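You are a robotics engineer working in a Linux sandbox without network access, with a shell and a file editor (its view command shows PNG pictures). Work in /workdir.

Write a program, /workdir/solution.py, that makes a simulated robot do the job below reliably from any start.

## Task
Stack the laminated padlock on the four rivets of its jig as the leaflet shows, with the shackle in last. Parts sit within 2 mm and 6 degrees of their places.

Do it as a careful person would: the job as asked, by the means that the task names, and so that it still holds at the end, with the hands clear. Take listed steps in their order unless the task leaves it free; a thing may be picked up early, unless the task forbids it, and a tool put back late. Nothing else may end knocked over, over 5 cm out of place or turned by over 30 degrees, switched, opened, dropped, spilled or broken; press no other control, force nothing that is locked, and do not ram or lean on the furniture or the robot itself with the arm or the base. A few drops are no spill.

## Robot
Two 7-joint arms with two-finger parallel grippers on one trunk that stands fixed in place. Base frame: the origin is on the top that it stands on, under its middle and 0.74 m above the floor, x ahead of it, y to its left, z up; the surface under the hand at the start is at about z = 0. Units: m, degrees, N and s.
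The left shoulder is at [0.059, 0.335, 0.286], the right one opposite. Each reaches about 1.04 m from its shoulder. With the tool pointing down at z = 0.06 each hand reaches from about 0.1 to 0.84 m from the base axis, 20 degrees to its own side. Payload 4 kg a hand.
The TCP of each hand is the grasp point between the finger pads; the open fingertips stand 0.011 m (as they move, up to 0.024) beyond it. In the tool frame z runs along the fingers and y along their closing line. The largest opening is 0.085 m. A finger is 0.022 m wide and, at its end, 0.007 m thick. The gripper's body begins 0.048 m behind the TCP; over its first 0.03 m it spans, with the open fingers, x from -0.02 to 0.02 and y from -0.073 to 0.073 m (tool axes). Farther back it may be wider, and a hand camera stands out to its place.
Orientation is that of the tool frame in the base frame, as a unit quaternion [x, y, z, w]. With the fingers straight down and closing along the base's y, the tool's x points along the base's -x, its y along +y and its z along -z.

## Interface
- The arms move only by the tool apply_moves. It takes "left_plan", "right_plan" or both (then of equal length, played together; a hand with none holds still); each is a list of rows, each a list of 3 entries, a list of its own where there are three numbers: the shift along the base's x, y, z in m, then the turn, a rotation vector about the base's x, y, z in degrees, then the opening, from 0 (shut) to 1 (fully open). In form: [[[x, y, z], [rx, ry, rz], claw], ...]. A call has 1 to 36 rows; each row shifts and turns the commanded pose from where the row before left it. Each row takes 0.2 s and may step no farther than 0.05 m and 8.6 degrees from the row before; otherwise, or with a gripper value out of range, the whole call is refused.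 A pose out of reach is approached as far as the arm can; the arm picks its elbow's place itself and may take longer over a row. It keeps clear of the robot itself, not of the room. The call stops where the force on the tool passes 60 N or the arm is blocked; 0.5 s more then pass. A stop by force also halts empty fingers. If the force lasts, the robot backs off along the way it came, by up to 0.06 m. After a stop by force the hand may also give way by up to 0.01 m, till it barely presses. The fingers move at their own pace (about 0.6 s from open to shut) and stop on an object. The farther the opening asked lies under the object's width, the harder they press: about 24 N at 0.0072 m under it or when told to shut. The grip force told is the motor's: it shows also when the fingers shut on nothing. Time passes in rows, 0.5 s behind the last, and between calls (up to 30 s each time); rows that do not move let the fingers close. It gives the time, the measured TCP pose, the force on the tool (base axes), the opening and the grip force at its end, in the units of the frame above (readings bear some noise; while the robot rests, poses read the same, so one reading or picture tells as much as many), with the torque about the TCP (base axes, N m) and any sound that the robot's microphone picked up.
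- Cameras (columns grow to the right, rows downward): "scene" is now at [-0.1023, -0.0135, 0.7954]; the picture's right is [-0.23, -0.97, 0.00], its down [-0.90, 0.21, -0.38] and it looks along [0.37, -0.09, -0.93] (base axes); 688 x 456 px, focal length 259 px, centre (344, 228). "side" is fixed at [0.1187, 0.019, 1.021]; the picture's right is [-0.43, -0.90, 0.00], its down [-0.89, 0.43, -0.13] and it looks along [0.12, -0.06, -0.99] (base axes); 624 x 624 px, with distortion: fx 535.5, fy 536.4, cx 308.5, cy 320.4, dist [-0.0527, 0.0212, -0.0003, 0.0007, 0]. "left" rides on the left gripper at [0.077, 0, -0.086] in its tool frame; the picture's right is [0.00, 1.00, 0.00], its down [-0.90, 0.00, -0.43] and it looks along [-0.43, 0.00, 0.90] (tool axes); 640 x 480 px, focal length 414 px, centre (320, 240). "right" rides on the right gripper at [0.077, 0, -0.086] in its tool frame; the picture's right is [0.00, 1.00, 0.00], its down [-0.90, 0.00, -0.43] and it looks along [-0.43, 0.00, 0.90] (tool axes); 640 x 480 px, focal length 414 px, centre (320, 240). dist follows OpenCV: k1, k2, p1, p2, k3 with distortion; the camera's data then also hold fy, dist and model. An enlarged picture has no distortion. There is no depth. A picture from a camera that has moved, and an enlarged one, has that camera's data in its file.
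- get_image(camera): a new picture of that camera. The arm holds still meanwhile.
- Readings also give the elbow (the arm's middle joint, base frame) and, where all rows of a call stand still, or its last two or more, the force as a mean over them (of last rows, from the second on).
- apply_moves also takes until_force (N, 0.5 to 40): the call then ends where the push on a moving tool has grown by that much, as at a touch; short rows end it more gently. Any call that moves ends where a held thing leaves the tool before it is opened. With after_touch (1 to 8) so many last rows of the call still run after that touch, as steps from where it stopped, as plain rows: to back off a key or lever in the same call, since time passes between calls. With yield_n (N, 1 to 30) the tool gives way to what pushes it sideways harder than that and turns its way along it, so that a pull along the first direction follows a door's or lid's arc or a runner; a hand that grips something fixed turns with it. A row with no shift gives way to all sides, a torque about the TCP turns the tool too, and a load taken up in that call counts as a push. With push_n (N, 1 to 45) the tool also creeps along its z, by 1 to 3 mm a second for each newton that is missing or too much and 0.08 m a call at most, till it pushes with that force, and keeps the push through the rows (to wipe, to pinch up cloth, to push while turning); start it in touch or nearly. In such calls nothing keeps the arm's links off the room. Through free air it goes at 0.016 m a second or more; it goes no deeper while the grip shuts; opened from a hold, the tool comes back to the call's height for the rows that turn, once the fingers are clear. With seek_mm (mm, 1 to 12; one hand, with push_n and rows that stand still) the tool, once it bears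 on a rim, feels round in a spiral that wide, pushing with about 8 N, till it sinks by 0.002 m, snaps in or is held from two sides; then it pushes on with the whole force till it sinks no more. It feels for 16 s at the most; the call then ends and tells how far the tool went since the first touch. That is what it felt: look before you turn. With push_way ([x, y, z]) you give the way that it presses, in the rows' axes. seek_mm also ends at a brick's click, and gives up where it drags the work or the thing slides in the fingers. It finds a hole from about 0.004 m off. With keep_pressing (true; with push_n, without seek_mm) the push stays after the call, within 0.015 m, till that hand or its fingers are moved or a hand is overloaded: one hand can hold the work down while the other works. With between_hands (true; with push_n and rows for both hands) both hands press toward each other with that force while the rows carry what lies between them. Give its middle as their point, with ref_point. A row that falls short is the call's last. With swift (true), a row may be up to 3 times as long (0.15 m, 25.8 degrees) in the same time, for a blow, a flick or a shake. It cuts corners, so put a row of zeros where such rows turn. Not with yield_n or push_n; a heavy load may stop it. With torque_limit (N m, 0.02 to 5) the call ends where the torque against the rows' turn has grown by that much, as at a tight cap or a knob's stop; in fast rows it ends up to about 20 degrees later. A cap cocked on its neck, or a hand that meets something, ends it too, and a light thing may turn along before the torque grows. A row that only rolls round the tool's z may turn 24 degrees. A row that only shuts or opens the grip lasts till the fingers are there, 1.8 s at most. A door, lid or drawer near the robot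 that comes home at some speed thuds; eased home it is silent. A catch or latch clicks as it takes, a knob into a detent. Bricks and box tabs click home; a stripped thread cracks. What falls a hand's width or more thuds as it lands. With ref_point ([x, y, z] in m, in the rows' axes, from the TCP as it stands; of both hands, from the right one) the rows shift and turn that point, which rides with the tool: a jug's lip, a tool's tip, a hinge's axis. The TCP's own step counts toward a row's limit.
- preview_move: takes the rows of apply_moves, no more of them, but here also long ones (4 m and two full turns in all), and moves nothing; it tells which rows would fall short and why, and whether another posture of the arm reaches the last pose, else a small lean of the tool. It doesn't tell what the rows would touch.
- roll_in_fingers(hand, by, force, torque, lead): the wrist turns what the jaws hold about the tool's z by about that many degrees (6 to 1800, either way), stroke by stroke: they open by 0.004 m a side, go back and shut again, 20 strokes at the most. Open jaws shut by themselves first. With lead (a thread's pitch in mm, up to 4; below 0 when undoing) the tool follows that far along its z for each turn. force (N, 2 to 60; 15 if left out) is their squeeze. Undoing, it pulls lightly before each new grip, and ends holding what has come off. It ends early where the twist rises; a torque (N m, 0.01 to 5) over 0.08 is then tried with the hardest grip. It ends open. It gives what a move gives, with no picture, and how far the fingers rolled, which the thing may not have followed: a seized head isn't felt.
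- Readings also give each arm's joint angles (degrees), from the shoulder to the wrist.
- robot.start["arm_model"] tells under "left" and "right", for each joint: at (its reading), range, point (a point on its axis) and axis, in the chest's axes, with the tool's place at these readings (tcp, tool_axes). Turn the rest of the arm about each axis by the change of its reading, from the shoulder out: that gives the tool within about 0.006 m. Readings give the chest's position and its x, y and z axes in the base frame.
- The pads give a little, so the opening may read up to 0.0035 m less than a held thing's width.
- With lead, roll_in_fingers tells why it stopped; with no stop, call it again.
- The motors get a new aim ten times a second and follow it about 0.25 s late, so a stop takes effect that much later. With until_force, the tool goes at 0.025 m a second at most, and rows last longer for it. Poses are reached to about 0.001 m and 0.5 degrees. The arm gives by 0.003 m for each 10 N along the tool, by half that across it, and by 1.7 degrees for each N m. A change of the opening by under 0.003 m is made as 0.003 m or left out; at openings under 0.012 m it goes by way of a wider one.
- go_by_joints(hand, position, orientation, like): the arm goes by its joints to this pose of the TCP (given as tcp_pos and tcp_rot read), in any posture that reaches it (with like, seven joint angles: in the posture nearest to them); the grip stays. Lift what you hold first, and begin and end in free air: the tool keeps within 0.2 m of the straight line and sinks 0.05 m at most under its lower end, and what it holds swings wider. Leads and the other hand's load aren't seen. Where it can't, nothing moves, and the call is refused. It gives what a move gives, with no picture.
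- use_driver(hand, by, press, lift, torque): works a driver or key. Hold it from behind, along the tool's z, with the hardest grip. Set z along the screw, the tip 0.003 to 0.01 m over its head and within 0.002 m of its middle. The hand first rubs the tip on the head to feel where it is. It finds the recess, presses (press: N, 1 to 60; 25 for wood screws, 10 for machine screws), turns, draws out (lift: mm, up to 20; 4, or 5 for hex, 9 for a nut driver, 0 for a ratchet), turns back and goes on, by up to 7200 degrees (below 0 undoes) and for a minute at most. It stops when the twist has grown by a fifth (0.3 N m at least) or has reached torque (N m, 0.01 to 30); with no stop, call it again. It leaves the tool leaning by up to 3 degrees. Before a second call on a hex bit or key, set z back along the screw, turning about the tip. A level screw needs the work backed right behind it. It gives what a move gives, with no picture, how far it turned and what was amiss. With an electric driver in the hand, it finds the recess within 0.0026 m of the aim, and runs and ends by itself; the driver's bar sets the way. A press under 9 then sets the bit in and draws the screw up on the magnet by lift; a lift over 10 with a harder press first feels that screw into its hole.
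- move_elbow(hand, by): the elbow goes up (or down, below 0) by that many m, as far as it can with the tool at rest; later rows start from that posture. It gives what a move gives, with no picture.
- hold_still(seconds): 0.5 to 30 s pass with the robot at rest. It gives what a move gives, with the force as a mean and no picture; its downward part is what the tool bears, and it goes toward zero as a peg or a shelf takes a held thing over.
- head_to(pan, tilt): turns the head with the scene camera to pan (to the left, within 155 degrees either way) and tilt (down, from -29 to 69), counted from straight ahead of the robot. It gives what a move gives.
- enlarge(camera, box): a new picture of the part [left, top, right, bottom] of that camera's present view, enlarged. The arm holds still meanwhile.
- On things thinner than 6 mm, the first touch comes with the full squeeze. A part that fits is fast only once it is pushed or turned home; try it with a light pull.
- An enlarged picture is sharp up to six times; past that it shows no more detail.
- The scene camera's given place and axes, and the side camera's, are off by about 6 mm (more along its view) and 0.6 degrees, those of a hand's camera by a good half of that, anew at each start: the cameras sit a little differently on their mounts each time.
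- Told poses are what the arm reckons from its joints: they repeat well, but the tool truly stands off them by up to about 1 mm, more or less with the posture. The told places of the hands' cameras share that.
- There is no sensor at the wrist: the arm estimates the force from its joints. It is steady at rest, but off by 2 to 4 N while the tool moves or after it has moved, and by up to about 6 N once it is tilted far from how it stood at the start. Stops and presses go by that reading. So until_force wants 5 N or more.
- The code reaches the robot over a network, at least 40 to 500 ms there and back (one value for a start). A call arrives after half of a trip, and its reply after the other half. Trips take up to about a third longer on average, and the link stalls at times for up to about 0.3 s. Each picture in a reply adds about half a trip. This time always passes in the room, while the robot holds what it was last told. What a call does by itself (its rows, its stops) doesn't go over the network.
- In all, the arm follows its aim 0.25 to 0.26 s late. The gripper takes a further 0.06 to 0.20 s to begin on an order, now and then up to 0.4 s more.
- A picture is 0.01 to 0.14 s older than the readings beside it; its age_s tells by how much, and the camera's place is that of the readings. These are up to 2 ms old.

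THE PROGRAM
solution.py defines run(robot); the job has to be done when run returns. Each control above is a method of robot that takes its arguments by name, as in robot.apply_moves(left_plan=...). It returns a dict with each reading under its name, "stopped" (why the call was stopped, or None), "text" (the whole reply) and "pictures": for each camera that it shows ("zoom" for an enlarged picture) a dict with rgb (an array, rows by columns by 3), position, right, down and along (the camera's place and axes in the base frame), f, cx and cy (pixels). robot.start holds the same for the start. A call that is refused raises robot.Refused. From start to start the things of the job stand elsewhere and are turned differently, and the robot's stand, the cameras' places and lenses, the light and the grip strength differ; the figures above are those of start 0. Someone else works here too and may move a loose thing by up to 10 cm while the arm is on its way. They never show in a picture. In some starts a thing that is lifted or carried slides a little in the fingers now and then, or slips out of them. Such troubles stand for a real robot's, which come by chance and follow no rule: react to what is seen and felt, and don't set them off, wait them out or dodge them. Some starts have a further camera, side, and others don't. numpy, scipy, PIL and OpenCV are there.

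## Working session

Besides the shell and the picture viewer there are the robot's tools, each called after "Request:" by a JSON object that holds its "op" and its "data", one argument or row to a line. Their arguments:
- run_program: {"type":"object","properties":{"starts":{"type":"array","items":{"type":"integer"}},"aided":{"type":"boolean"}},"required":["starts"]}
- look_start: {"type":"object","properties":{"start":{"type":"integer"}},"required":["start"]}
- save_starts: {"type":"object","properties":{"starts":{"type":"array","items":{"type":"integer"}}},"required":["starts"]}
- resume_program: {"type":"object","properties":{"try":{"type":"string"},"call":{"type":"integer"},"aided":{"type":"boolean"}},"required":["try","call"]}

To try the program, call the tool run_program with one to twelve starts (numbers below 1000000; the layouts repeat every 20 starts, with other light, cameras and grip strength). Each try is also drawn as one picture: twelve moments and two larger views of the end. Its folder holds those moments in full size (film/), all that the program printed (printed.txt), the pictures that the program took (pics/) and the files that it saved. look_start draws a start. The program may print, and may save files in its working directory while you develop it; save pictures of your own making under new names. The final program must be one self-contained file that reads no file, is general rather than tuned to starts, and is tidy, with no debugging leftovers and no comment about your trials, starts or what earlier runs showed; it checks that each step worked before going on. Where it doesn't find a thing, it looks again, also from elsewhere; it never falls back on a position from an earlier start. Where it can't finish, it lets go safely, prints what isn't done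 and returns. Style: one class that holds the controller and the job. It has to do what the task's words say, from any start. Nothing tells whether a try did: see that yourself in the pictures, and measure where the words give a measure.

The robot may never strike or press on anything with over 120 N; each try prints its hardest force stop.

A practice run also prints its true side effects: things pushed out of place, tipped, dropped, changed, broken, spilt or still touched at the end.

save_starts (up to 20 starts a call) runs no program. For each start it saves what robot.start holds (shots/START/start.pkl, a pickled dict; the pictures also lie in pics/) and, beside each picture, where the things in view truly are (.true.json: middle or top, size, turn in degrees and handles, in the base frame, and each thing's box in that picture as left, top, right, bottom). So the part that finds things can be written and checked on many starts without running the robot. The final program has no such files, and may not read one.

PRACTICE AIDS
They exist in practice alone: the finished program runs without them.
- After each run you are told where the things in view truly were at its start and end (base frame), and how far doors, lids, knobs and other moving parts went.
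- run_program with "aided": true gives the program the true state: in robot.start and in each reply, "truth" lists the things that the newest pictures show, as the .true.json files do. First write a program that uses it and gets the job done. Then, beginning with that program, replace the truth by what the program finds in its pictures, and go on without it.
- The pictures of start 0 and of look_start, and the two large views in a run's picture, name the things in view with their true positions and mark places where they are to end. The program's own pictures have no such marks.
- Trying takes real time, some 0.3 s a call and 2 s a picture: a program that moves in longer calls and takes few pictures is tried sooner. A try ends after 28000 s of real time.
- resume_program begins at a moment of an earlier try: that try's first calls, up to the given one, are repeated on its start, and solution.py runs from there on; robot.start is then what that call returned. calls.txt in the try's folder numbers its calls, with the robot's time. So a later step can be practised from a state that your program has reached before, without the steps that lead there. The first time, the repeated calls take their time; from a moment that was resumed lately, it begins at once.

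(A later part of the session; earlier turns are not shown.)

```bash
cd /workdir; sed -n 420,900p src/main.py
```

```text
            held = self.pick(plan)
            if held is not None and plan.final:
                self.insert(plan, held)
            elif held is not None:
                self.set_down(plan, held, plan.goal)
            near = self.tool[plan.hand][:3, 3]
        self.search(kind, unseen, near)

    def pick(self, plan):
        """Take the part as planned; gives its pose in the tool frame, or None."""
        hand, (kind, expected), grip = plan.hand, plan.part, plan.grip
        self.setbacks[hand, grip] += 1
        self.set_jaws(hand, self.wide(grip))
        if not self.travel(hand, self.hover(self.grasp(plan.part, grip))):
            return None
        self.loose = [part for part in self.loose if part is not plan.part]
        part = self.inspect(hand, plan.part)
        if part is None:
            return None
        grasp = self.grasp(part, grip)
        if part.kind != kind or norm(gap(part.pose, expected)[3:]) > 12 or \
                self.clearance(grasp, self.wide(grip)) < self.least_room() - .5:
            self.loose.append(part)
            return None
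        reached = self.feel(hand, [grasp @ shift(z=-35), grasp @ shift(z=-10), grasp], (8, 5, 2))
        held = inv(self.tool[hand]) @ part.pose
        if reached:
            self.squeeze(hand, grip.width - 10)
        if not (reached and self.holds(hand, grip)):
            self.let_go(hand, self.wide(grip))
            return None
        self.carried = plan._replace(part=part)
        self.move(hand, [shift(z=20) @ self.aim[hand]], 8)
        return shift(y=-carry(held, grip.point)[1]) @ held

    def insert(self, plan, gripped):
        """Line the held part up over the rivets, lower it and let go; failing that, take it back."""
        hand, on_jig = plan.hand, inv(self.jig) @ plan.goal
        rise = shift(z=RIVET_TOP + 8 - on_jig[2, 3])
        if self.holds(hand, plan.grip):
            self.travel(hand, rise @ plan.goal @ inv(gripped), 35)
        for aside in ((0, 0), (0, 0), (-1, 0), (1, 0), (0, 1), (0, -1), (-2, 0), (2, 0)):
            held = self.line_up(plan, gripped, rise @ on_jig)
            if held is None:
                break
            seated = self.jig @ on_jig @ inv(held)
            if self.lower(plan, shift(*seated[:2, :2] @ aside) @ seated):
                self.carried = None
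            if not (self.carried and self.holds(hand, plan.grip)):
                self.set_jaws(hand, plan.grip.width + 5)
            self.move(hand, [shift(z=(rise @ seated - self.aim[hand])[2, 3]) @ self.aim[hand]], 10)
            if not self.carried:
                self.confirm(hand)
                return
        self.put_back()

    def line_up(self, plan, gripped, on_jig):
        """Bring the held part to a pose on the jig by sight; gives its pose in the tool, or None."""
        hand = plan.hand
        for _ in range(4):
            held = self.measure(plan, gripped) if self.holds(hand, plan.grip) else None
            if held is None:
                return None
            there = self.jig @ on_jig @ inv(held)
            if norm(gap(there, self.tool[hand])) < 3:
                break
            self.move(hand, [there], 10)
        return held

    def lower(self, plan, seated):
        """Go down till the part or the fingertips land; tells whether that was low enough."""
        hand, left_over = plan.hand, self.left_over(seated, plan.grip)
        ways = [(RIVET_TOP + 4 - STEPS[self.done][1], 2), (self.way_in() + 2, 4), (left_over - 3, 2)]
        for force in (TOUCH, 2 * TOUCH, 2 * TOUCH):
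            before = self.tool[hand][2, 3] - seated[2, 3]
            heights, steps = zip(*[way for way in ways if way[0] < before] or ways[-1:])
            unstopped = self.move(hand, [shift(z=height) @ seated for height in heights], steps, force)
            height = self.tool[hand][2, 3] - seated[2, 3]
            if not self.holds(hand, plan.grip):
                break
            if height < left_over + (2.8 if left_over else 2):
                return True
            if unstopped or (force > TOUCH and before - height < 1.5):
                break
        return False

    def confirm(self, hand):
        """See that the part of this step is down on its seat, and if so count the step as done."""
        kind, seat = STEPS[self.done]
        cloud = np.vstack([skin(SHAPES[kind]) + (0, 0, seat), skin(stack(self.done)[0] + PINS)])
        judge = self.judge_layer if kind in LAYERS else self.judge_insert
        for last in (False, True):
            there, down = judge(self.look(hand, carry(self.jig, cloud), 6), hand, kind, seat)
            if down or last or not there:
                break
            self.tamp(hand, kind, seat)
        if down:
            self.done += 1
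            self.setbacks.clear()
        return down

    def judge_layer(self, picture, hand, kind, seat):
        """Whether a layer is on the rivets, and whether it is down; then it also places the jig."""
        goal = self.jig @ shift(z=seat)
        guesses = [shift(z=z) @ goal for z in (0, 2, -2, 4, -4, 7)]
        _, score, pose = self.locate(picture, SHAPES[kind], guesses, 1.6, (1, 1, 4, 3, 3, 3),
                                     self.jig_screens(hand))
        # A picture tells less about the distance along its line of sight than across it.
        sight, error = unit(goal[:3, 3] - picture.pose[:3, 3]), gap(pose, goal)
        along, across = abs(error[:3] @ sight), norm(np.cross(error[:3], sight))
        down = score > .35 and along < (2.3 if kind in PLATES else 6) and across < 2 and norm(error[3:]) < 6
        if down:
            self.place_jig(pose @ shift(z=-seat))
        return score > .5 and norm(error[:2]) < 3 and error[2] > 0, down

    def judge_insert(self, picture, hand, kind, seat):
        """Whether a part that the stack guides is in its opening, and whether it is down."""
        self.track_jig(picture, hand, Part(kind, self.jig @ shift(z=seat)))
        goal = self.jig @ shift(z=seat)
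        _, score, pose = self.best([self.fit(picture, SHAPES[kind], shift(z=z) @ goal, (.4, .4, 1, 1, 1, 3),
                                             self.jig_screens(hand)) for z in range(0, 14, 2)])
        return score > .55, score > .55 and gap(pose, goal)[2] < (4.5 if kind == 'core' else 2.8)

    def tamp(self, hand, kind, seat):
        """Press a part that stands proud of its seat with the shut fingertips."""
        top = self.jig @ shift(z=seat + skin(SHAPES[kind])[:, 2].max() + tip(0))
        pose = min((top @ turn('z', yaw) @ DOWN for yaw in (90, -90)), key=partial(self.strain, hand))
        if self.travel(hand, shift(z=40) @ pose):
            self.set_jaws(hand, 0)
            self.move(hand, [shift(z=18) @ pose, shift(z=-2) @ pose], (5, 1.5), 2 * TOUCH)
            self.move(hand, [shift(z=40) @ pose], 10)
            self.set_jaws(hand, FULL_OPENING)

    def set_down(self, plan, held, pose):
        """Put the held part down away from the jig."""
        hand, there = plan.hand, pose @ inv(held)
        if self.holds(hand, plan.grip):
            self.travel(hand, shift(z=30) @ there, 35)
        if self.holds(hand, plan.grip):
            self.feel(hand, [shift(z=8) @ there, shift(z=-1.5) @ there], (5, 1.5))
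            self.let_go(hand, self.wide(plan.grip))
            self.loose.append(Part(plan.part.kind, pose))
        else:  # it has fallen, maybe on other parts
            self.forget(self.tool[hand][:3, 3])
        self.carried = None

    def put_back(self):
        """Return the part in the fingers, if there is one, to where it was taken from."""
        plan = self.carried
        if plan:
            self.set_down(plan, inv(self.grasp(plan.part, plan.grip)) @ plan.part.pose, plan.part.pose)

    def way_in(self):
        """How far above its seat the part of this step begins to be guided."""
        kind, seat = STEPS[self.done]
        return (RIVET_TOP if kind in LAYERS else max(self.stack_top(), seat + 7)) - seat

    def left_over(self, seated, grip):
        """How far short of a tool pose the fingertips land on the stack."""
        tips = carry(seated, skin(fingers(grip.width)))[:, 2].min() - self.jig[2, 3]
        return max(self.stack_top() - tips, 0)

    def stack_top(self):
        return stack(self.done)[1]

    # ----------------------------------------------------------------- planning

    def choose(self, kind):
        """The cheapest plan that brings a part of this kind on, by a detour if need be."""
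        parts, spots = [part for part in self.loose if part.kind == kind], self.free_spots()
        parts = [part for part in parts if not self.covered(part)] or parts
        direct = self.uncrowded([plan for part in parts for plan in self.onward(part, spots)], 12)
        return self.first_in_reach(direct) or self.first_in_reach(self.detours(parts[0], spots))

    def covered(self, part):
        offsets = [self.middle(other) - self.middle(part) for other in self.loose]
        return any(norm(offset[:2]) < 40 and offset[2] > 2 for offset in offsets)

    def onward(self, part, spots):
        """The ways to take a part to its seat, or to stand it up on a spot if it is lying."""
        seat = self.jig @ shift(z=STEPS[self.done][1])
        plans = list(self.plans(part, [seat, seat @ turn('z', 180)], True))
        if abs(part.pose[2, 2]) < .7 and part.kind != 'shackle':
            standing = [shift(*spot) @ turn('z', yaw) for spot in spots for yaw in range(0, 360, 45)]
            plans += self.plans(part, standing, False)
        return plans

    def detours(self, part, spots):
        """The ways to lay a part on a spot, turned so that there is a way onward from there."""
        plans = []
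        for spot, yaw in product(spots, range(0, 360, 45)):
            laid = self.resting(Part(part.kind, turn('z', yaw) @ self.squared(part)), spot, 0)
            for after in self.uncrowded(self.onward(Part(part.kind, laid), [spot]), 2, part)[:1]:
                plans += [plan._replace(cost=plan.cost + after.cost) for plan in self.plans(part, [laid], False)]
        return self.uncrowded(plans, 12)

    def free_spots(self):
        """A few points of the bare table with room round them, near the jig by preference."""
        room = GRID_STEP * cv2.distanceTransform(np.pad(self.bare, 1).astype(np.uint8), cv2.DIST_L2, 5)[1:-1, 1:-1]
        for part in self.known():
            room = np.minimum(room, norm(GRID - self.middle(part)[:2], axis=2) - 35)
        merit = np.minimum(room, 60) - norm((GRID - self.jig[:2, 3]) * (1, .4), axis=2) / 20
        spots = []
        while len(spots) < 4 and merit[room > 35].max(initial=-np.inf) > -np.inf:
            spots.append(GRID[room > 35][merit[room > 35].argmax()])
            merit[norm(GRID - spots[-1], axis=2) < 130] = -np.inf
        return spots

    def plans(self, part, goals, final):
        """Yield the ways, with their costs, to take a part to one of some poses."""
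        for pinch, side, tilt in product(PINCHES[part.kind], (1, -1), TILTS):
            grip, slope = Grip(*pinch, side, tilt), abs(part.pose[2, :3] @ pinch.line)
            if slope > .45 or (pinch.cost == AWKWARD and self.setbacks['tries'] < 2):
                continue
            grasp, ends = self.grasp(part, grip), goals
            if final and part.kind == 'core':  # it is round: only the fingers need be square
                line = np.degrees(np.arctan2(pinch.line[1], pinch.line[0]))
                ends = [goal @ turn('z', angle - line) for goal in goals for angle in (0, 90)]
            for hand in SIDES:
                taking = (max(self.strain(hand, grasp), self.strain(hand, self.hover(grasp)))
                          + 3 * (hand != self.working) + pinch.cost + 10 * slope
                          + 2 * self.setbacks[hand, grip] + abs(tilt) / 5)
                for goal in ends if taking < np.inf else ():
                    there = goal @ inv(part.pose) @ grasp
                    lean = np.degrees(np.arccos(np.clip(-there[2, 2], -1, 1)))
                    cost = taking + self.strain(hand, there) + lean / 5 if lean < 60 else np.inf
                    if cost < np.inf:
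                        rolls = [self.polar(hand, pose)[3] for pose in (self.aim[hand], grasp, there)]
                        yield Plan(cost + np.abs(np.diff(rolls)).sum() / 120, hand, part, grip, goal, final)

    def uncrowded(self, plans, count, but=None):
        """About so many of the cheapest plans that touch nothing, with crowding in their costs."""
        clear, taking = [], {}
        for plan in sorted(plans, key=lambda plan: plan.cost):
            if len(clear) >= 3 * count or (len(clear) >= count and plan.cost > clear[0].cost + 8):
                break
            grasp, key = self.grasp(plan.part, plan.grip), (id(plan.part), plan.grip)
            if key not in taking:
                poses = [grasp @ shift(z=-back) for back in (0, 25, 50, 70)]
                taking[key] = self.crowding(poses, self.wide(plan.grip), but or plan.part)
            there = plan.goal @ inv(plan.part.pose) @ grasp
            if plan.final:
                short = self.left_over(there, plan.grip)
                there, held_fast = shift(z=short) @ there, short < self.way_in() - 3.5
            else:
                held_fast = carry(there, skin(fingers(plan.grip.width)))[:, 2].min() > -5
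            if taking[key] < np.inf and held_fast:
                putting = self.crowding([there, shift(z=25) @ there], plan.grip.width + 5, but or plan.part)
                if putting < np.inf:
                    clear.append(plan._replace(cost=plan.cost + max(taking[key], putting)))
        return sorted(clear, key=lambda plan: plan.cost)

    def first_in_reach(self, plans):
        for plan in plans:
            self.change_to(plan.hand)
            if self.in_reach(plan):
                return plan
        return None

    def grasp(self, part, grip):
        """The tool pose that makes this grip on a part."""
        point, closing = carry(part.pose, grip.point), grip.side * part.pose[:3, :3] @ grip.line
        ahead = unit(np.cross(closing, (0, 0, 1)))
        frame = shift(*point)
        frame[:3, :3] = np.c_[ahead, closing, np.cross(ahead, closing)]
        lowest, lying = self.lowest(part), abs(part.pose[2, 2]) < .7
        floor = LEVELS[1] if abs(lowest - LEVELS[2]) < 3 else lowest
        depth = min(7 if lying else grip.depth, point[2] - floor - abs(closing[2]) * (grip.width / 2 + 7))
        # Set the lowest corner of the pads that deep, with their overlap centred on the point.
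        depth = max(depth, 1)
        sin, cos = np.sin(np.radians(abs(grip.tilt))), np.cos(np.radians(grip.tilt))
        overlap = min(depth / max(sin * cos, 1e-6), 22 / cos)
        along = (11 * cos + depth * sin / cos - overlap / 2) * np.sign(grip.tilt)
        pose = frame @ shift(along, 0, 11 * sin - depth) @ turn('y', 180 - grip.tilt) @ shift(z=-tip(grip.width))
        if lying and pose[:3, 2] @ part.pose[:3, 2] < -.4:  # fit to stand it up: stay above its underside
            beyond = -carry(inv(part.pose) @ pose, skin(fingers(grip.width)))[:, 2].min()
            pose = shift(*part.pose[:3, 2] * max(beyond + .7, 0)) @ pose
        return pose

    @staticmethod
    def hover(grasp):
        return grasp @ shift(z=-70)

    @staticmethod
    def wide(grip):
        return min(grip.width + 11, FULL_OPENING)

    @staticmethod
    def lowest(part):
        return carry(part.pose, skin(SHAPES[part.kind]))[:, 2].min()

    @staticmethod
    def middle(part):
        points = skin(SHAPES[part.kind])
        return carry(part.pose, (points.min(0) + points.max(0)) / 2)

    def resting(self, part, spot, level):
        """A part's pose, shifted so that it rests on a level with its middle over a spot."""
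        return shift(*spot - self.middle(part)[:2], level - self.lowest(part)) @ part.pose

    def least_room(self):
        """The least room asked round the fingers; where no plan is found, they may nudge things."""
        return .5 - 1.5 * np.clip(self.setbacks['plans'] - 1, 0, 3)

    def crowding(self, poses, opening, but):
        """A cost for how near some poses take the hand to other things; infinite if it touches."""
        room, cost = np.inf, 0
        for pose in poses:
            room = min(room, self.clearance(pose, opening, but))
            if room < self.least_room():
                return np.inf
            body = carry(pose, skin(gripper_body(opening), 15.))
            cost = max(cost, 6 * (distance(COLUMNS, body).min() < 5))
        return cost + max(5 - room, 0)

    def clearance(self, pose, opening, but=None):
        """The room between the hand and everything known, less a margin for the large things."""
        over_jig = norm(pose[:2, 3] - self.jig[:2, 3]) < 45
        things = [carry(self.jig, skin(PINS if over_jig else SHAPES['jig'] + self.stack_screen()[0]))]
        things += [carry(part.pose, skin(SHAPES[part.kind])) for part in self.loose if part is not but]
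        if self.block is not None:
            things.append(carry(self.block, skin(SHACKLE_BLOCK)))
        room = distance(fingers(opening) + gripper_body(opening), carry(inv(pose), np.vstack(things))).min()
        return min(room, self.headroom(pose, opening))

    def headroom(self, pose, opening):
        """The room left by the table, the leaflet and the bounds of the workplace."""
        body = carry(pose, skin(gripper_body(opening), 15.))
        room = [body[:, 2].min() - 22, 665 - np.abs(body[:, 1]).max()]
        if self.jig is not None:
            room.append(self.jig[0, 3] + 325 - body[:, 0].max())
        if self.leaflet is not None:
            for points, margin in ((body, 10), (carry(pose, skin(fingers(opening), 15.)), 3)):
                room.append(distance(LEAFLET, carry(inv(self.leaflet), points)).min() - margin)
        return min(room)

    def in_reach(self, plan):
        """Ask the arm whether it can follow a plan from where it stands."""
        hand, grasp = plan.hand, self.grasp(plan.part, plan.grip)
        there = plan.goal @ inv(plan.part.pose) @ grasp
        poses = self.route(hand, self.aim[hand], self.hover(grasp)) + [grasp] + self.route(hand, grasp, there)
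        try:
            reply = self.robot.preview_move(**{hand + '_plan': self.rows(hand, poses, 1e4, 90)})
        except self.robot.Refused:
            return False
        return 'every row is in reach' in reply['text']

    # ---------------------------------------------------------- arms and fingers

    def read(self, reply):
        for hand in SIDES:
            self.reading[hand] = np.multiply(reply[hand + '_tcp_pos'], 1000)
            self.tool[hand] = shift(*self.reading[hand] + np.median(self.offsets[hand] or [np.zeros(3)], axis=0))
            self.tool[hand][:3, :3] = Rotation.from_quat(reply[hand + '_tcp_rot']).as_matrix()
            self.opening[hand] = reply[hand + '_opening'] * 1000

    def rows(self, hand, poses, steps, swing=8.):
        rows = []
        for start, end, step in zip([self.aim[hand]] + poses, poses, np.broadcast_to(steps, len(poses))):
            way = gap(end, start)
            count = int(max(norm(way[:3]) / step, norm(way[3:]) / swing)) + 1
            row = [(way[:3] / count / 1000).tolist(), (way[3:] / count).tolist(),
                   float(self.asked[hand] / FULL_OPENING)]
            rows += [row] * count
        return rows

    def move(self, hand, poses, steps=45., touch=None):
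        """Go through poses, by at most so many mm a row; tells whether the hand arrived."""
        rows = self.rows(hand, poses, steps)
        options = {'until_force': touch} if touch else {}
        for first in range(0, len(rows), 36):
            reply = self.robot.apply_moves(**{hand + '_plan': rows[first:first + 36]}, **options)
            self.read(reply)
            if reply['stopped']:
                break
        miss = gap(self.tool[hand], poses[-1])
        arrived = not reply['stopped'] and norm(miss) < 8
        self.aim[hand] = nudge(poses[-1], miss / 2) if arrived else self.tool[hand]
        return arrived

    def feel(self, hand, poses, steps):
        """Go through poses unless something is in the way; tells whether the hand got near."""
        for _ in range(2):
            self.move(hand, poses, steps, TOUCH)
            short = norm(gap(self.tool[hand], poses[-1])[:3])
            if short < 2:
                break
            poses, steps = poses[-1:], steps[-1:]
        return short < 5

    def set_jaws(self, hand, opening):
        """Bring empty fingers to an opening."""
        for _ in range(3):
            self.asked[hand] = opening
            if abs(self.opening[hand] - opening) < 2:
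                return
            self.move(hand, [self.aim[hand]] * 2)
        if abs(self.opening[hand] - opening) > 3.5:
            raise RuntimeError(f'the {hand} fingers do not follow')

    def squeeze(self, hand, opening):
        self.asked[hand] = max(opening, 0)
        self.move(hand, [self.aim[hand]] * 3)

    def holds(self, hand, grip):
        return abs(self.opening[hand] - grip.width) < 3.5

    def let_go(self, hand, opening):
        """Open the fingers and draw them away along their length."""
        self.set_jaws(hand, opening)
        self.move(hand, [self.aim[hand] @ shift(z=-45)], 12)

    @staticmethod
    def posture(hand, pose):
        """The joint angles that reach a pose with the elbow up; the left arm mirrors the right."""
        mirror = np.diag([1., -SIDES[hand], 1.])
        x, y, z = mirror @ (carry(pose, (0, 0, -WRIST)) - SHOULDERS[hand])
        far = np.clip(norm((x, y, z)), UPPER_ARM - FOREARM + 1, UPPER_ARM + FOREARM - .1)
        bearing, lift, bend = np.degrees([
            np.arctan2(y, x),
            np.arctan2(np.hypot(x, y), z) - np.arccos((far ** 2 + UPPER_ARM ** 2 - FOREARM ** 2) / (2 * far * UPPER_ARM)),
            np.arccos((far ** 2 - UPPER_ARM ** 2 - FOREARM ** 2) / (2 * UPPER_ARM * FOREARM))])
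        wrist = turn('ZY', (bearing, lift + bend))[:3, :3].T @ mirror @ pose[:3, :3] @ mirror
        twist = np.degrees(np.arctan(wrist[1, 2] / (wrist[0, 2] or 1e-9)))
        rest = turn('z', -twist)[:3, :3] @ wrist
        flex, roll = np.degrees([np.arctan2(rest[0, 2], rest[2, 2]), np.arctan2(rest[1, 0], rest[1, 1])])
        return np.array([bearing, lift, 0, bend, -twist, flex, -roll % 360 - 180])

    def strain(self, hand, pose):
        """A cost for how near a pose takes the joints to their ends; infinite beyond them."""
        joints = self.posture(hand, pose)
        room = np.minimum(joints - JOINT_RANGE[0], JOINT_RANGE[1] - joints)
        return 3 * np.maximum(1 - room / JOINT_EASE, 0).sum() if room.min() > 0 else np.inf

    @staticmethod
    def polar(hand, pose):
        """A pose as the wrist's range and bearing, the TCP's height, and yaw, roll and tilt."""
        x, y, _ = carry(pose, (0, 0, -WRIST)) - SHOULDERS[hand]
        bearing = np.degrees(np.arctan2(y, x))
        yaw, roll, tilt = Rotation.from_matrix((pose @ DOWN)[:3, :3]).as_euler('ZXY', degrees=True)
        yaw = bearing + SIDES[hand] * (SIDES[hand] * (yaw - bearing) % 360)
        return np.array([np.hypot(x, y), bearing, pose[2, 3], yaw, roll, tilt])

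    @staticmethod
    def from_polar(hand, polar):
        pose, bearing = shift(z=polar[2]) @ turn('ZXY', polar[3:]) @ DOWN, np.radians(polar[1])
        wrist = SHOULDERS[hand][:2] + polar[0] * np.array([np.cos(bearing), np.sin(bearing)])
        pose[:2, 3] = wrist + WRIST * pose[:2, 2]
        return pose

    def route(self, hand, start, end):
        """Poses that lead up, round the shoulder without winding the wrist, and down."""
        options = []
        for height, reach in product((TRAVEL_HEIGHT, 220, 300), (1000, 400, 300)):
            first, last = self.polar(hand, start), self.polar(hand, end)
            first[2], last[2] = max(first[2], height), max(last[2], height)
            count = int(np.abs((last - first) / (100, 12, 100, 30, 20, 20)).max()) + 2
            way = np.linspace(first, last, count)
            way[:, 0] = np.minimum(way[:, 0], reach)
            poses = [self.from_polar(hand, polar) for polar in (first, *way, last)]
            room = min(self.headroom(pose, 60) for pose in poses[1:-1])
            options.append((room, poses[1:-1] if reach == 1000 else poses))
            if room > 0:
                break
        return max(options, key=lambda option: option[0])[1] + [end]

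    def travel(self, hand, pose, step=45.):
        return self.move(hand, self.route(hand, self.aim[hand], pose), step)

    def straighten(self, hand, pose):
        """Go to a pose by the joints, so as to end with the elbow up and the wrist unwound."""
        try:
            self.read(self.robot.go_by_joints(
                hand=hand, position=(pose[:3, 3] / 1000).tolist(),
                orientation=Rotation.from_matrix(pose[:3, :3]).as_quat().tolist(),
                like=self.posture(hand, pose).tolist()))
        except self.robot.Refused:
            return False
        self.aim[hand] = self.tool[hand]
        return True
```

```bash
cd /workdir; sed -n 900,1390p src/main.py
```

```text
    def change_to(self, hand):
        """Park the hand at work, unless it is this one."""
        if self.working not in (None, hand):
            side = SIDES[self.working]
            place = self.from_polar(self.working, (320, 52 * side, TRAVEL_HEIGHT, 110 * side, 0, 0))
            if not self.travel(self.working, place):
                self.travel(self.working, place)
        self.working = hand

    # ----------------------------------------------------------- finding things

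    def wanted(self):
        return Counter(kind for kind, _ in STEPS[self.done:]) + Counter(jig=self.jig is None)

    def missing(self):
        return self.wanted() - Counter(part.kind for part in self.loose)

    def forget(self, near):
        self.loose = [part for part in self.loose if norm((self.middle(part) - near)[:2]) > 75]

    def search(self, kind, spare, near=None):
        """Look ever farther and closer till the jig and all but so many of a kind are known."""
        hands = sorted(SIDES, key=lambda hand: hand != self.working)
        far = [(hand, x, y * SIDES[hand], height) for hand in hands for x, y, height in LOOKOUTS]
        close = [(hands[0], near[0] + x, near[1] + y, height) for x, y, height in
                 ((0, 0, 330), (60, 70, 380), (-40, -70, 380)) if near is not None]
        by_jig = close and self.jig is not None and norm(near[:2] - self.jig[:2, 3]) < 110
        looks = [*(partial(self.scan_from, *place) for place in close),
                 *(partial(self.search_jig, kind, yaw, near) for yaw in (0, 60) if by_jig),
                 *(partial(self.scan_from, *place, kind) for place in close),
                 *(partial(self.scan_from, *place) for place in far),
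                 *(partial(self.search_jig, kind, yaw, near) for yaw in (30, 90)),
                 lambda: self.loose.clear(),
                 *(partial(self.scan_from, *place, kind) for place in close + far)]
        for look in looks:
            if self.jig is None or self.missing()[kind] > spare:
                look()
        return self.jig is not None and self.missing()[kind] <= spare

    def search_jig(self, kind, yaw, near):
        """Look whether a part that was let go near some point is on its seat, or elsewhere on the jig."""
        hand = self.working
        if self.jig is None or not self.go_to_view(hand, *self.jig[:2, 3], 260, (yaw, 25)):
            return
        picture = self.look(hand, carry(self.jig, skin(SHAPES['jig'])), 6)
        found = self.locate(picture, SHAPES['jig'], [self.jig], 8, (4, 4, .5, .05, .05, 3),
                            [self.own_fingers(hand), self.stack_screen()])
        if found.score > .3:
            self.place_jig(found.pose)
        if near is None or norm(near[:2] - self.jig[:2, 3]) > 40 or not self.confirm(hand):
            self.rummage(hand, kind, [carry(self.jig, (0, 0, z)) for z in (25, 45, 65)], 45)

    def rummage(self, hand, kind, points, reach):
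        """Look for a part that lies any way at all, within reach of one of some points."""
        picture = self.look(hand, np.array(points), reach + 35)
        things = [(SHAPES[part.kind], part.pose) for part in self.loose]
        if self.jig is not None:
            things.append((SHAPES['jig'] + stack(self.done)[0], self.jig))
        picture = self.mute(picture, things)
        screens = [self.own_fingers(hand)]
        centred = shift(*-self.middle(Part(kind, UPRIGHT)))
        guesses = [shift(*point) @ way @ centred for point in points for way in ANY_WAY]
        _, score, pose = self.locate(picture, SHAPES[kind], guesses, reach, (10,) * 6, screens)
        part = Part(kind, pose)
        found = score > .5 and self.may_lie(part) and (kind not in PLATES or self.likeness(picture, part) > .4)
        if found:
            self.loose.append(part)
        return found

    def may_lie(self, part):
        """Whether a part could lie like this: neither in the table nor in the jig or its stack."""
        if self.jig is not None and part.kind != 'jig':
            middle = self.middle(Part(part.kind, UPRIGHT))
            inner = carry(inv(self.jig) @ part.pose, middle + (skin(SHAPES[part.kind]) - middle) * (.8, .8, .2))
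            if np.mean(distance(SHAPES['jig'][:2] + stack(self.done)[0], inner) < -.3) > .3:
                return False
        return self.lowest(part) > -5

    def view(self, hand, x, y, height=450., liked=(0, 0)):
        """The easiest tool pose, near a liked yaw and slant, whose camera looks at a point of the table."""
        options = []
        for yaw, slant in product(range(-15, 136, 15), (0, 12, 25)):
            camera = turn('ZY', (yaw * SIDES[hand], 25.5 - slant)) @ DOWN @ MOUNT
            camera[:3, 3] = (x, y, 0) - height * camera[:3, 2]
            pose = camera @ inv(MOUNT)
            cost = self.strain(hand, pose) + abs(yaw - liked[0]) / 30 + abs(slant - liked[1]) / 3
            options.append((cost, pose))
        options.sort(key=lambda option: option[0])
        return next((pose for cost, pose in options
                     if cost < np.inf and self.headroom(pose, FULL_OPENING) > 0), None)

    def go_to_view(self, hand, *place):
        pose = self.view(hand, *place)
        if pose is None:
            return False
        self.change_to(hand)
        self.set_jaws(hand, FULL_OPENING)
        return self.travel(hand, pose) or self.straighten(hand, pose)

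    def scan_from(self, hand, x, y, height, sought=None):
        if self.go_to_view(hand, x, y, height):
            self.scan(hand, sought)

    def scan(self, hand, sought=None):
        """Note whatever missing things the hand's camera shows; a sought kind may lie any way."""
        picture = self.look(hand)
        if len(self.mount_errors[hand]) < 2:
            self.calibrate(hand, picture)
            picture = picture._replace(pose=self.tool[hand] @ self.mount(hand))
        own = self.cover(picture, [carry(self.tool[hand], skin((piece,), 15.))
                                   for piece in fingers(self.opening[hand])], 12)
        colours = self.colours(picture.rgb, ~own)
        self.find_leaflet(picture, colours['white'] & ~own)
        self.bare |= self.from_above(picture, colours['green'] & ~own, 0) > .5
        for look in LOOKS:
            failures = 0
            for guesses in self.candidates(picture, look, colours[look.colour], own):
                failures += not self.identify(hand, look, guesses)
                if failures == 4:
                    break
        for look in [look for look in LOOKS if sought in look.kinds][-1:]:
            faint = look._replace(footprint=.2)
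            for guesses in islice(self.candidates(picture, faint, colours[look.colour], own), 2):
                middle = self.middle(Part(sought, guesses[0]))
                sight = unit(picture.pose[:3, 3] - middle)
                if sought in self.missing():
                    self.rummage(hand, sought, [middle, middle + 15 * sight], 20)

    def known(self):
        return self.loose + [Part('jig', self.jig)] * (self.jig is not None)

    def candidates(self, picture, look, mask, own):
        """While a thing of this look is missing, yield guesses for each place where it may lie."""
        if not set(look.kinds) & set(self.missing()):
            return
        clouds = [carry(part.pose, skin(SHAPES[part.kind])) for part in self.known()]
        clouds += [skin((column._replace(top=200),), 15.) for column in COLUMNS]
        if self.leaflet is not None:
            clouds.append(carry(self.leaflet, skin(LEAFLET, 15.)))
        for spot, yaw in self.spots(picture, mask & ~own & ~self.cover(picture, clouds, 3), look):
            guesses = [self.resting(Part(look.kinds[0], turn('z', yaw) @ rest), spot, LEVELS[1])
                       for rest in look.rests]
            cloud = carry(guesses[0], skin(SHAPES[look.kinds[0]]))
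            pixels = self.project(picture, cloud)
            whole = pixels.min() > 0 and (pixels < own.shape[::-1]).all()
            if whole and (self.cover(picture, [cloud], 0) & own).sum() < 200:
                yield guesses
            if not set(look.kinds) & set(self.missing()):
                return

    @staticmethod
    def colours(rgb, valid):
        """Masks of the colours that matter, judged against the green table."""
        logs = np.log(cv2.GaussianBlur(rgb.astype(np.float32), (0, 0), .8) + 4)
        redness = (logs[..., 0] - logs[..., 1])[valid]
        logs -= np.median(logs[valid][redness <= np.percentile(redness, 25)], axis=0)
        red, yellow, light = logs[..., 0] - logs[..., 1], logs[..., 1] - logs[..., 2], logs.mean(2)
        grey = (yellow - .73 * red < -.11) & (red < .3) & (yellow > -.4)
        golden = (yellow - red > .1) & (red > .07)
        return {'blue': yellow < -.4, 'red': red > .65, 'yellow': golden, 'grey': grey,
                'jig': grey | golden | (yellow < -.4), 'green': (red < .09) & (abs(yellow) < .09),
                'metal': grey | golden | ((light > .45) & (red < .25)),
                'white': (red > .05) & (red < .25) & (yellow < .1) & (light > 0)}

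    def cover(self, picture, clouds, grow):
        """The mask of a picture that clouds of points cover, grown by some pixels."""
        mask = np.zeros(picture.rgb.shape[:2], np.uint8)
        for cloud in clouds:
            hull = cv2.convexHull(np.clip(self.project(picture, cloud), -5e3, 5e3).astype(np.int32))
            cv2.fillConvexPoly(mask, hull, 1)
        return cv2.dilate(mask, np.ones((2 * grow + 1,) * 2, np.uint8)) > 0

    def from_above(self, picture, mask, height):
        """A mask of a picture, cast on the grid of the workplace at some height."""
        pixels = self.project(picture, np.insert(GRID, 2, height, axis=2)).astype(np.float32)
        return cv2.remap(mask.astype(np.float32), pixels, None, cv2.INTER_LINEAR)

    def find_leaflet(self, picture, white):
        """Place the leaflet by the lower edge of the large white sheet."""
        seen = self.from_above(picture, white, 0)
        sheet = cv2.morphologyEx((seen > .5).astype(np.uint8), cv2.MORPH_CLOSE, np.ones((3, 3)))
        _, labels, sizes, middles = cv2.connectedComponentsWithStats(sheet)
        large = [i for i in range(1, len(sizes)) if GRID[labels == i][:, 0].max() > 600
                 and sizes[i, cv2.CC_STAT_AREA] > 600 and abs(GRID[0, int(middles[i, 0]), 1]) < 450]
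        if not large:
            return
        self.paper = np.vstack([self.paper, GRID[np.isin(labels, large)]])
        fronts = []
        for yaw in np.arange(-15, 15.1, .5):
            x, y = (self.paper @ turn('z', yaw)[:2, :2]).T
            front = np.percentile(x, .1)
            fronts.append((np.count_nonzero(x < front + 6), yaw, front, y[x < front + 10]))
        _, yaw, front, y = max(fronts, key=lambda option: option[0])
        self.leaflet = turn('z', yaw) @ shift(front, (y.min() + y.max()) / 2) @ turn('y', -LEAFLET_SLOPE)

    def spots(self, picture, mask, look):
        """Yield the places and yaws at which a mask is most like the footprint of a thing."""
        seen = self.from_above(picture, mask, look.height)
        part = Part(look.kinds[0], look.rests[0])
        middle = self.middle(part)
        axis = np.arange(-54, 55) * GRID_STEP
        grid = np.stack(np.meshgrid(axis, axis, indexing='ij'), -1)
        cloud = carry(part.pose, skin(SHAPES[part.kind]))
        column = np.linspace(cloud[:, 2].min(), cloud[:, 2].max(), 25)
        away = np.min([distance(SHAPES[part.kind], carry(inv(part.pose), np.dstack(
            [grid + middle[:2], np.full(grid.shape[:2], z)]))) for z in column], axis=0)
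        margin = min(3 + np.ptp(column) / 3, 10)
        inside, round_it = away < .3, (away > margin) & (away < margin + 5)
        footprint = (inside / inside.sum() - round_it / round_it.sum()).astype(np.float32)
        yaws = np.arange(0, 180 if part.pose[2, 2] > .9 else 360, 10)
        scores = np.array([cv2.filter2D(seen, -1, cv2.warpAffine(
            footprint, cv2.getRotationMatrix2D((54, 54), float(yaw), 1), footprint.shape)) for yaw in yaws])
        best, apart = scores.max(0), np.ptp(cloud[:, :2], axis=0).min() * .5 + 15
        while best.max() > look.footprint:
            row, col = np.unravel_index(best.argmax(), best.shape)
            yield GRID[row, col], yaws[scores[:, row, col].argmax()]
            best[norm(GRID - GRID[row, col], axis=2) < apart] = 0

    def identify(self, hand, look, guesses):
        """Take a close look where a thing may lie, and note it; tells whether one is there."""
        cloud = np.vstack([carry(guess, skin(SHAPES[look.kinds[0]])) for guess in guesses])
        part, score = self.recognise(self.look(hand, cloud, 14), look.kinds, guesses, [])
        known = any(norm(self.middle(part) - self.middle(other)) < 12 for other in self.known())
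        if score < look.edges or known or not self.may_lie(part):
            return False
        if part.kind == 'shackle' and part.pose[2, 2] > .9:
            self.block = part.pose
        if part.kind == 'jig':
            self.jig = part.pose
        else:
            self.loose.append(part)
        return True

    def inspect(self, hand, part):
        """Measure a part anew from close by; gives None if it is not there."""
        picture = self.look(hand, carry(part.pose, skin(SHAPES[part.kind])), 20)
        pivot = shift(*self.middle(part))
        guesses = [shift(z=z) @ pivot @ turn('z', yaw) @ inv(pivot) @ part.pose
                   for z, yaw in product((0, -8, 8), (0, -5, 5))]
        kinds = PLATES if part.kind in PLATES else (part.kind,)
        part, score = self.recognise(picture, kinds, guesses, [self.own_fingers(hand)])
        return part if score > .45 and self.may_lie(part) else None

    def recognise(self, picture, kinds, guesses, screens):
        """The part, of one of these kinds and near a guess, that fits a picture best, and its score."""
        kind, shape, reach = kinds[0], plate() if kinds == PLATES else SHAPES[kinds[0]], 12
        if kind == 'shackle' and guesses[0][2, 2] > .9:
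            shape, reach = shape + SHACKLE_BLOCK, 24
        if kind == 'jig' and self.done:
            shape += stack(self.done)[0]
        # Most likely it rests squarely on one of the levels.
        squared = [self.squared(Part(kind, guess)) for guess in guesses]
        rough = Part(kind, self.locate(picture, shape, squared, reach, (8, 8, 8, .05, .05, 8), screens).pose)
        ray = self.middle(rough) - picture.pose[:3, 3]
        rested = [shift(*ray * (level - self.lowest(rough)) / ray[2]) @ rough.pose
                  for level in (LEVELS[:1] if kind == 'jig' else LEVELS)]
        _, score, pose = self.best([self.fit(picture, shape, guess, (5, 5, .15, .05, .05, 5), screens)
                                    for guess in rested])
        if score < .75 and kind != 'jig':
            pivot = shift(*self.middle(Part(kind, pose)))
            leans = [nudge(pivot, np.r_[0, 0, 0, x, y, 0]) @ inv(pivot) @ pose
                     for x, y in product((0, -10, 10, -20, 20), repeat=2)]
            leaning = self.locate(picture, shape, leans + guesses[:9], 5, (8, 8, 8, 6, 6, 6), screens)
            if leaning.score > score + .12:
                _, score, pose = leaning
        if kinds == PLATES:
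            likeness, kind = max((self.likeness(picture, Part(kind, pose)), kind) for kind in PLATES)
            score *= np.clip(likeness / .6, .5, 1)
        return Part(kind, pose), score

    def squared(self, part):
        """A part's pose, turned about its middle so that its most upright axis is plumb."""
        up = part.pose[:3, np.abs(part.pose[2, :3]).argmax()]
        rotation = Rotation.align_vectors([(0, 0, np.sign(up[2]))], [up])[0]
        pivot = shift(*self.middle(part))
        return nudge(pivot, np.r_[0, 0, 0, rotation.as_rotvec(degrees=True)]) @ inv(pivot) @ part.pose

    def likeness(self, picture, part):
        """How well the holes of a plate match where its face shows another colour."""
        (kind, pose), (x, y) = part, np.meshgrid(np.arange(-22., 23), np.arange(-12., 13))
        face = np.dstack([x, y, np.full_like(x, np.clip(carry(inv(pose), picture.pose[:3, 3])[2], 0, 4))])
        pixels = self.project(picture, carry(pose, face)).astype(np.float32)
        logs = np.log(cv2.remap(picture.rgb, pixels, None, cv2.INTER_LINEAR) + 8.)
        unlike = np.sqrt(norm(logs - (logs[0] + logs[-1]) / 2, axis=2))
        hole = distance(SHAPES[kind], np.dstack([x, y, np.full_like(x, 2)])) > 0
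        return (unlike[hole].mean() - unlike[~hole].mean()) * hole.std() / (unlike.std() + 1e-6)

    # --------------------------------------------------------- measuring things

    def mount(self, hand):
        return nudge(MOUNT, np.mean(self.mount_errors[hand] or [np.zeros(6)], axis=0))

    def calibrate(self, hand, picture):
        """Measure where the camera truly sits from how it sees the finger pads."""
        _, score, pose = self.locate(picture._replace(pose=MOUNT), pad_edges(self.opening[hand]),
                                     [shift(z=z) for z in range(-12, 13, 3)], 12, (10, 10, 10, 1, 1, 1))
        if score > .7:
            self.mount_errors[hand].append(gap(inv(pose) @ MOUNT, MOUNT))

    def measure(self, plan, held):
        """Measure the jig and the held part in one picture; gives the part's pose in the tool."""
        hand, kind = plan.hand, plan.part.kind
        cloud = np.vstack([carry(self.tool[hand] @ held, skin(SHAPES[kind])),
                           carry(self.jig, skin(SHAPES['jig']))])
        picture = self.look(hand, cloud, 6)
        near = picture._replace(pose=self.mount(hand))
        screens = [(fingers(self.opening[hand]), np.eye(4))]
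        # Mostly it is where it was gripped, or has slid along the fingers; seldom has it swung.
        best = self.best([self.fit(near, SHAPES[kind], shift(x, 0, z) @ held, (.8, 1, 3, 1, 1.5, 1), screens)
                          for x, z in ((0, 0), (-1.2, 0), (1.2, 0), (0, -2), (0, 2), (0, 4), (0, 6))])
        if best.score < .75:
            pivot = shift(*carry(held, plan.grip.point))
            guesses = [shift(z=z) @ pivot @ turn('y', pitch) @ inv(pivot) @ held
                       for z, pitch in product((0, -4, 4), (0, -8, 8, -16, 16, -25, 25, -35, 35))]
            swung = self.locate(near, SHAPES[kind], guesses, 7, (4, 2, 4, 1.5, 5, 1.5), screens)
            best = swung if swung.score > best.score + .15 else best
        held = best.pose if best.score > .45 else None
        if held is not None and not self.track_jig(picture, hand, Part(kind, self.tool[hand] @ held)):
            self.jig = held = None
        return held

    def track_jig(self, picture, hand, part):
        """Follow small shifts of the jig, seen past a part; tells whether it may still be there."""
        found = self.locate(picture, stack(self.done)[0] + PINS, [self.jig], 5, (3, 3, .2, .05, .05, 1),
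                            [self.own_fingers(hand), (SHAPES[part.kind], part.pose)])
        if found.score > .3:
            self.place_jig(found.pose)
        return not -np.inf < found.evidence < -30  # much of it should show, but does not

    def place_jig(self, pose):
        """Note where the jig is, minding that it stands flat on the table."""
        yaw = np.degrees(np.arctan2(pose[1, 0], pose[0, 0]))
        self.jig = shift(*pose[:2, 3], np.clip(pose[2, 3], -1.6, 1.6)) @ turn('z', yaw)

    def own_fingers(self, hand):
        return fingers(self.opening[hand]), self.tool[hand]

    def jig_screens(self, hand):
        return [self.own_fingers(hand), (PINS, self.jig), self.stack_screen()]

    def stack_screen(self):
        """What is stacked so far, a little shrunk, as a shape and its pose."""
        return (Prism(0, 0, 32, 17, 4, 0, self.stack_top() - 1.3),), self.jig

    def look(self, hand, points=None, margin=0.):
        """A picture from a hand's camera, enlarged on some points if they are given."""
        if points is None:
            reply = self.robot.get_image(camera=hand)
        else:
            start = self.robot.start['pictures'][hand]
            whole = Picture(None, self.tool[hand] @ self.mount(hand), start['f'],
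                            np.array([start['cx'], start['cy']]), None)
            pixels, size = self.project(whole, points), np.array(start['rgb'].shape[1::-1])
            spread = np.ptp(pixels, axis=0) + 2 * margin * self.scale(whole, points.mean(0))
            half = size / 2 * np.clip((spread / size).max(), 1 / 6, 1)
            middle = np.clip((pixels.min(0) + pixels.max(0)) / 2, half, size - half)
            box = np.r_[np.ceil(middle - half), np.floor(middle + half)]
            reply = self.robot.enlarge(camera=hand, box=box.astype(int).tolist())
        shot = reply['pictures'][hand if points is None else 'zoom']
        told = shift(*np.multiply(shot['position'], 1000))
        told[:3, :3] = Rotation.from_matrix(np.c_[shot['right'], shot['down'], shot['along']]).as_matrix()
        self.tool[hand] = told @ inv(MOUNT)
        self.offsets[hand].append(self.tool[hand][:3, 3] - self.reading[hand])
        self.aim[hand] = nudge(self.aim[hand], gap(self.tool[hand], self.aim[hand]) / 2)
        return Picture(shot['rgb'], self.tool[hand] @ self.mount(hand), shot['f'],
                       np.array([shot['cx'], shot['cy']]) - .5, {})

    # ------------------------------------------------ fitting shapes to pictures

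    @staticmethod
    def project(picture, points):
        local = carry(inv(picture.pose), points)
        return picture.focal * local[..., :2] / np.maximum(local[..., 2:], 1) + picture.centre

    @staticmethod
    def scale(picture, point):
        """Pixels to the mm at a point."""
        return picture.focal / norm(point - picture.pose[:3, 3])

    @staticmethod
    def visible_edges(picture, shape, pose, screens):
        """The edges of a shape that neither it nor the screens (shape, pose) hide."""
        eye = picture.pose[:3, 3]
        points, tangents = edges(shape, carry(inv(pose), eye))
        seen = ~hidden(points, carry(inv(pose), eye), shape, -.45, 75)
        for screen, place in screens:
            seen &= ~hidden(carry(inv(place) @ pose, points), carry(inv(place), eye), screen, .6, 170)
        return points[seen], tangents[seen]

    def edge_pixels(self, picture, pose, points, tangents):
        """Where edge points fall in a picture, the directions across them, and their lengths."""
        pixels = self.project(picture, carry(pose, points))
        along = self.project(picture, carry(pose, points + .1 * tangents)) - pixels
        lengths = np.minimum(norm(along, axis=1) / (.1 * self.scale(picture, pose[:3, 3])), 1)
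        return pixels, unit(along)[:, ::-1] * (-1, 1), lengths * EDGE_STEP

    def mute(self, picture, things):
        """The picture without the edges that known things (shape, pose) account for."""
        muted = np.zeros(picture.rgb.shape[:2], np.uint8)
        for shape, pose in things:
            radius = round(.9 * self.scale(picture, pose[:3, 3]))
            pixels = self.project(picture, carry(pose, self.visible_edges(picture, shape, pose, ())[0]))
            for pixel in np.clip(pixels, -5e3, 5e3).round().astype(int):
                cv2.circle(muted, tuple(pixel.tolist()), radius, 1, -1)
        return picture._replace(slopes={}, muted=muted > 0)

    @staticmethod
    def contrast(picture, blur, pixels, across):
        """How strong an edge of the given direction is at each pixel, against the grain."""
        blur = max(round(2 * blur) / 2, 1)
        if blur not in picture.slopes:
            dy, dx = np.gradient(cv2.GaussianBlur(picture.rgb.astype(np.float32), (0, 0), blur), axis=(0, 1))
            tensor = np.dstack([(dx * dx).sum(2), (dx * dy).sum(2), (dy * dy).sum(2)])
            picture.slopes[blur] = tensor / (np.median(tensor[..., 0] + tensor[..., 2]) + .02)
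            picture.slopes[blur][picture.muted] = 0
        xx, xy, yy = cv2.split(cv2.remap(picture.slopes[blur], pixels.astype(np.float32), None, cv2.INTER_LINEAR))
        x, y = across[:, :1], across[:, 1:]
        power = np.maximum(xx * x * x + 2 * xy * x * y + yy * y * y, 0)
        return np.maximum(np.sqrt(power) - .7 * np.sqrt(np.maximum(xx + yy - power, 0)), 0)

    def locate(self, picture, shape, guesses, reach, doubt, screens=()):
        """Slide each guess over the picture and fit the likeliest; gives the best fit."""
        step = max(.8, reach / 30)
        axis = np.arange(-int(reach / step), int(reach / step) + 1) * step
        slides = np.stack(np.meshgrid(axis, axis), -1).reshape(-1, 2)
        ranked = []
        for guess in guesses:
            points, tangents = self.visible_edges(picture, shape, guess, screens)
            if len(points) > 20:
                every = len(points) // 100 + 1
                pixels, across, lengths = self.edge_pixels(picture, guess, points[::every], tangents[::every])
                scale = self.scale(picture, guess[:3, 3])
                strength = self.contrast(picture, .6 * step * scale, pixels[:, None] + scale * slides, across)
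                merit = every * lengths @ (strength / (strength + 4) - .2)
                ranked.append((merit.max(), shift(*picture.pose[:3, :2] @ slides[merit.argmax()]) @ guess))
        ranked.sort(key=lambda option: -option[0])
        return self.best([self.fit(picture, shape, guess, doubt, screens)
                          for _, guess in ranked[:2 + len(ranked) // 8]] or [Fit(-np.inf, 0, guesses[0])])

    @staticmethod
    def best(fits):
        return max(fits, key=lambda fit: fit.evidence)

    def fit(self, picture, shape, guess, doubt, screens):
        """Draw a guess, uncertain by doubt on each axis, onto the edges in a picture.

        The score is the share of the modelled edges that were found, and the evidence
        is how many mm more of them were found than chance would give.
        """
        pose, firmness = guess, np.array(doubt, float) ** -2
        for index, reach in enumerate((2, 1.4, 1, .7, .7, .5, .5)):
            if index in (0, 3):
                points, tangents = self.visible_edges(picture, shape, pose, screens)
                if len(points) < 20:
                    return Fit(-np.inf, 0, guess)
            scale = self.scale(picture, pose[:3, 3])
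            pixels, across, lengths = self.edge_pixels(picture, pose, points, tangents)
            offsets, weights = self.nearest_edges(picture, pixels, across, reach, scale)
            weights *= lengths / EDGE_STEP
            effect = np.transpose([
                ((self.project(picture, carry(nudge(pose, .01 * axis), points)) - pixels) * across).sum(1)
                for axis in np.eye(6)]) / (.01 * scale)
            step = np.zeros(6)
            for _ in range(4):
                trust = weights / (1 + ((offsets - effect @ step) / (.3 * reach)) ** 2) ** 2 / .4 ** 2
                step = np.linalg.solve(effect.T @ (effect * trust[:, None]) + np.diag(firmness),
                                       effect.T @ (trust * offsets) + firmness * gap(guess, pose))
            pose = nudge(pose, step)
        found = EDGE_STEP * weights @ np.exp(-((offsets - effect @ step) / .35) ** 2)
        return Fit(found - .35 * lengths.sum(), found / lengths.sum(), pose)

    def nearest_edges(self, picture, pixels, across, reach, scale):
        """How many mm across each pixel the likeliest edge lies, and how clear it is."""
        line = np.linspace(-1, 1, 25) * (reach * scale + 1.5)
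        strength = self.contrast(picture, scale * min(.2, reach / 3),
                                 pixels[:, None] + across[:, None] * line[:, None], across)
        before, at, after = strength[:, :-2], strength[:, 1:-1], strength[:, 2:]
        merit = (at >= before) * (at > after) * np.sqrt(at) * np.exp(-1.5 * (line[1:-1] / line[-1]) ** 2)
        best = np.arange(len(merit)), merit.argmax(1)
        before, at, after = before[best], at[best], after[best]
        between = np.clip(.5 * (before - after) / np.minimum(before - 2 * at + after, -1e-6), -.5, .5)
        offsets = (line[1:-1][best[1]] + (line[1] - line[0]) * between) / scale
        return offsets, np.clip((at - 1) / 3, 0, 1) * (merit[best] > 0)


def run(robot):
    PadlockJob(robot).run()
```

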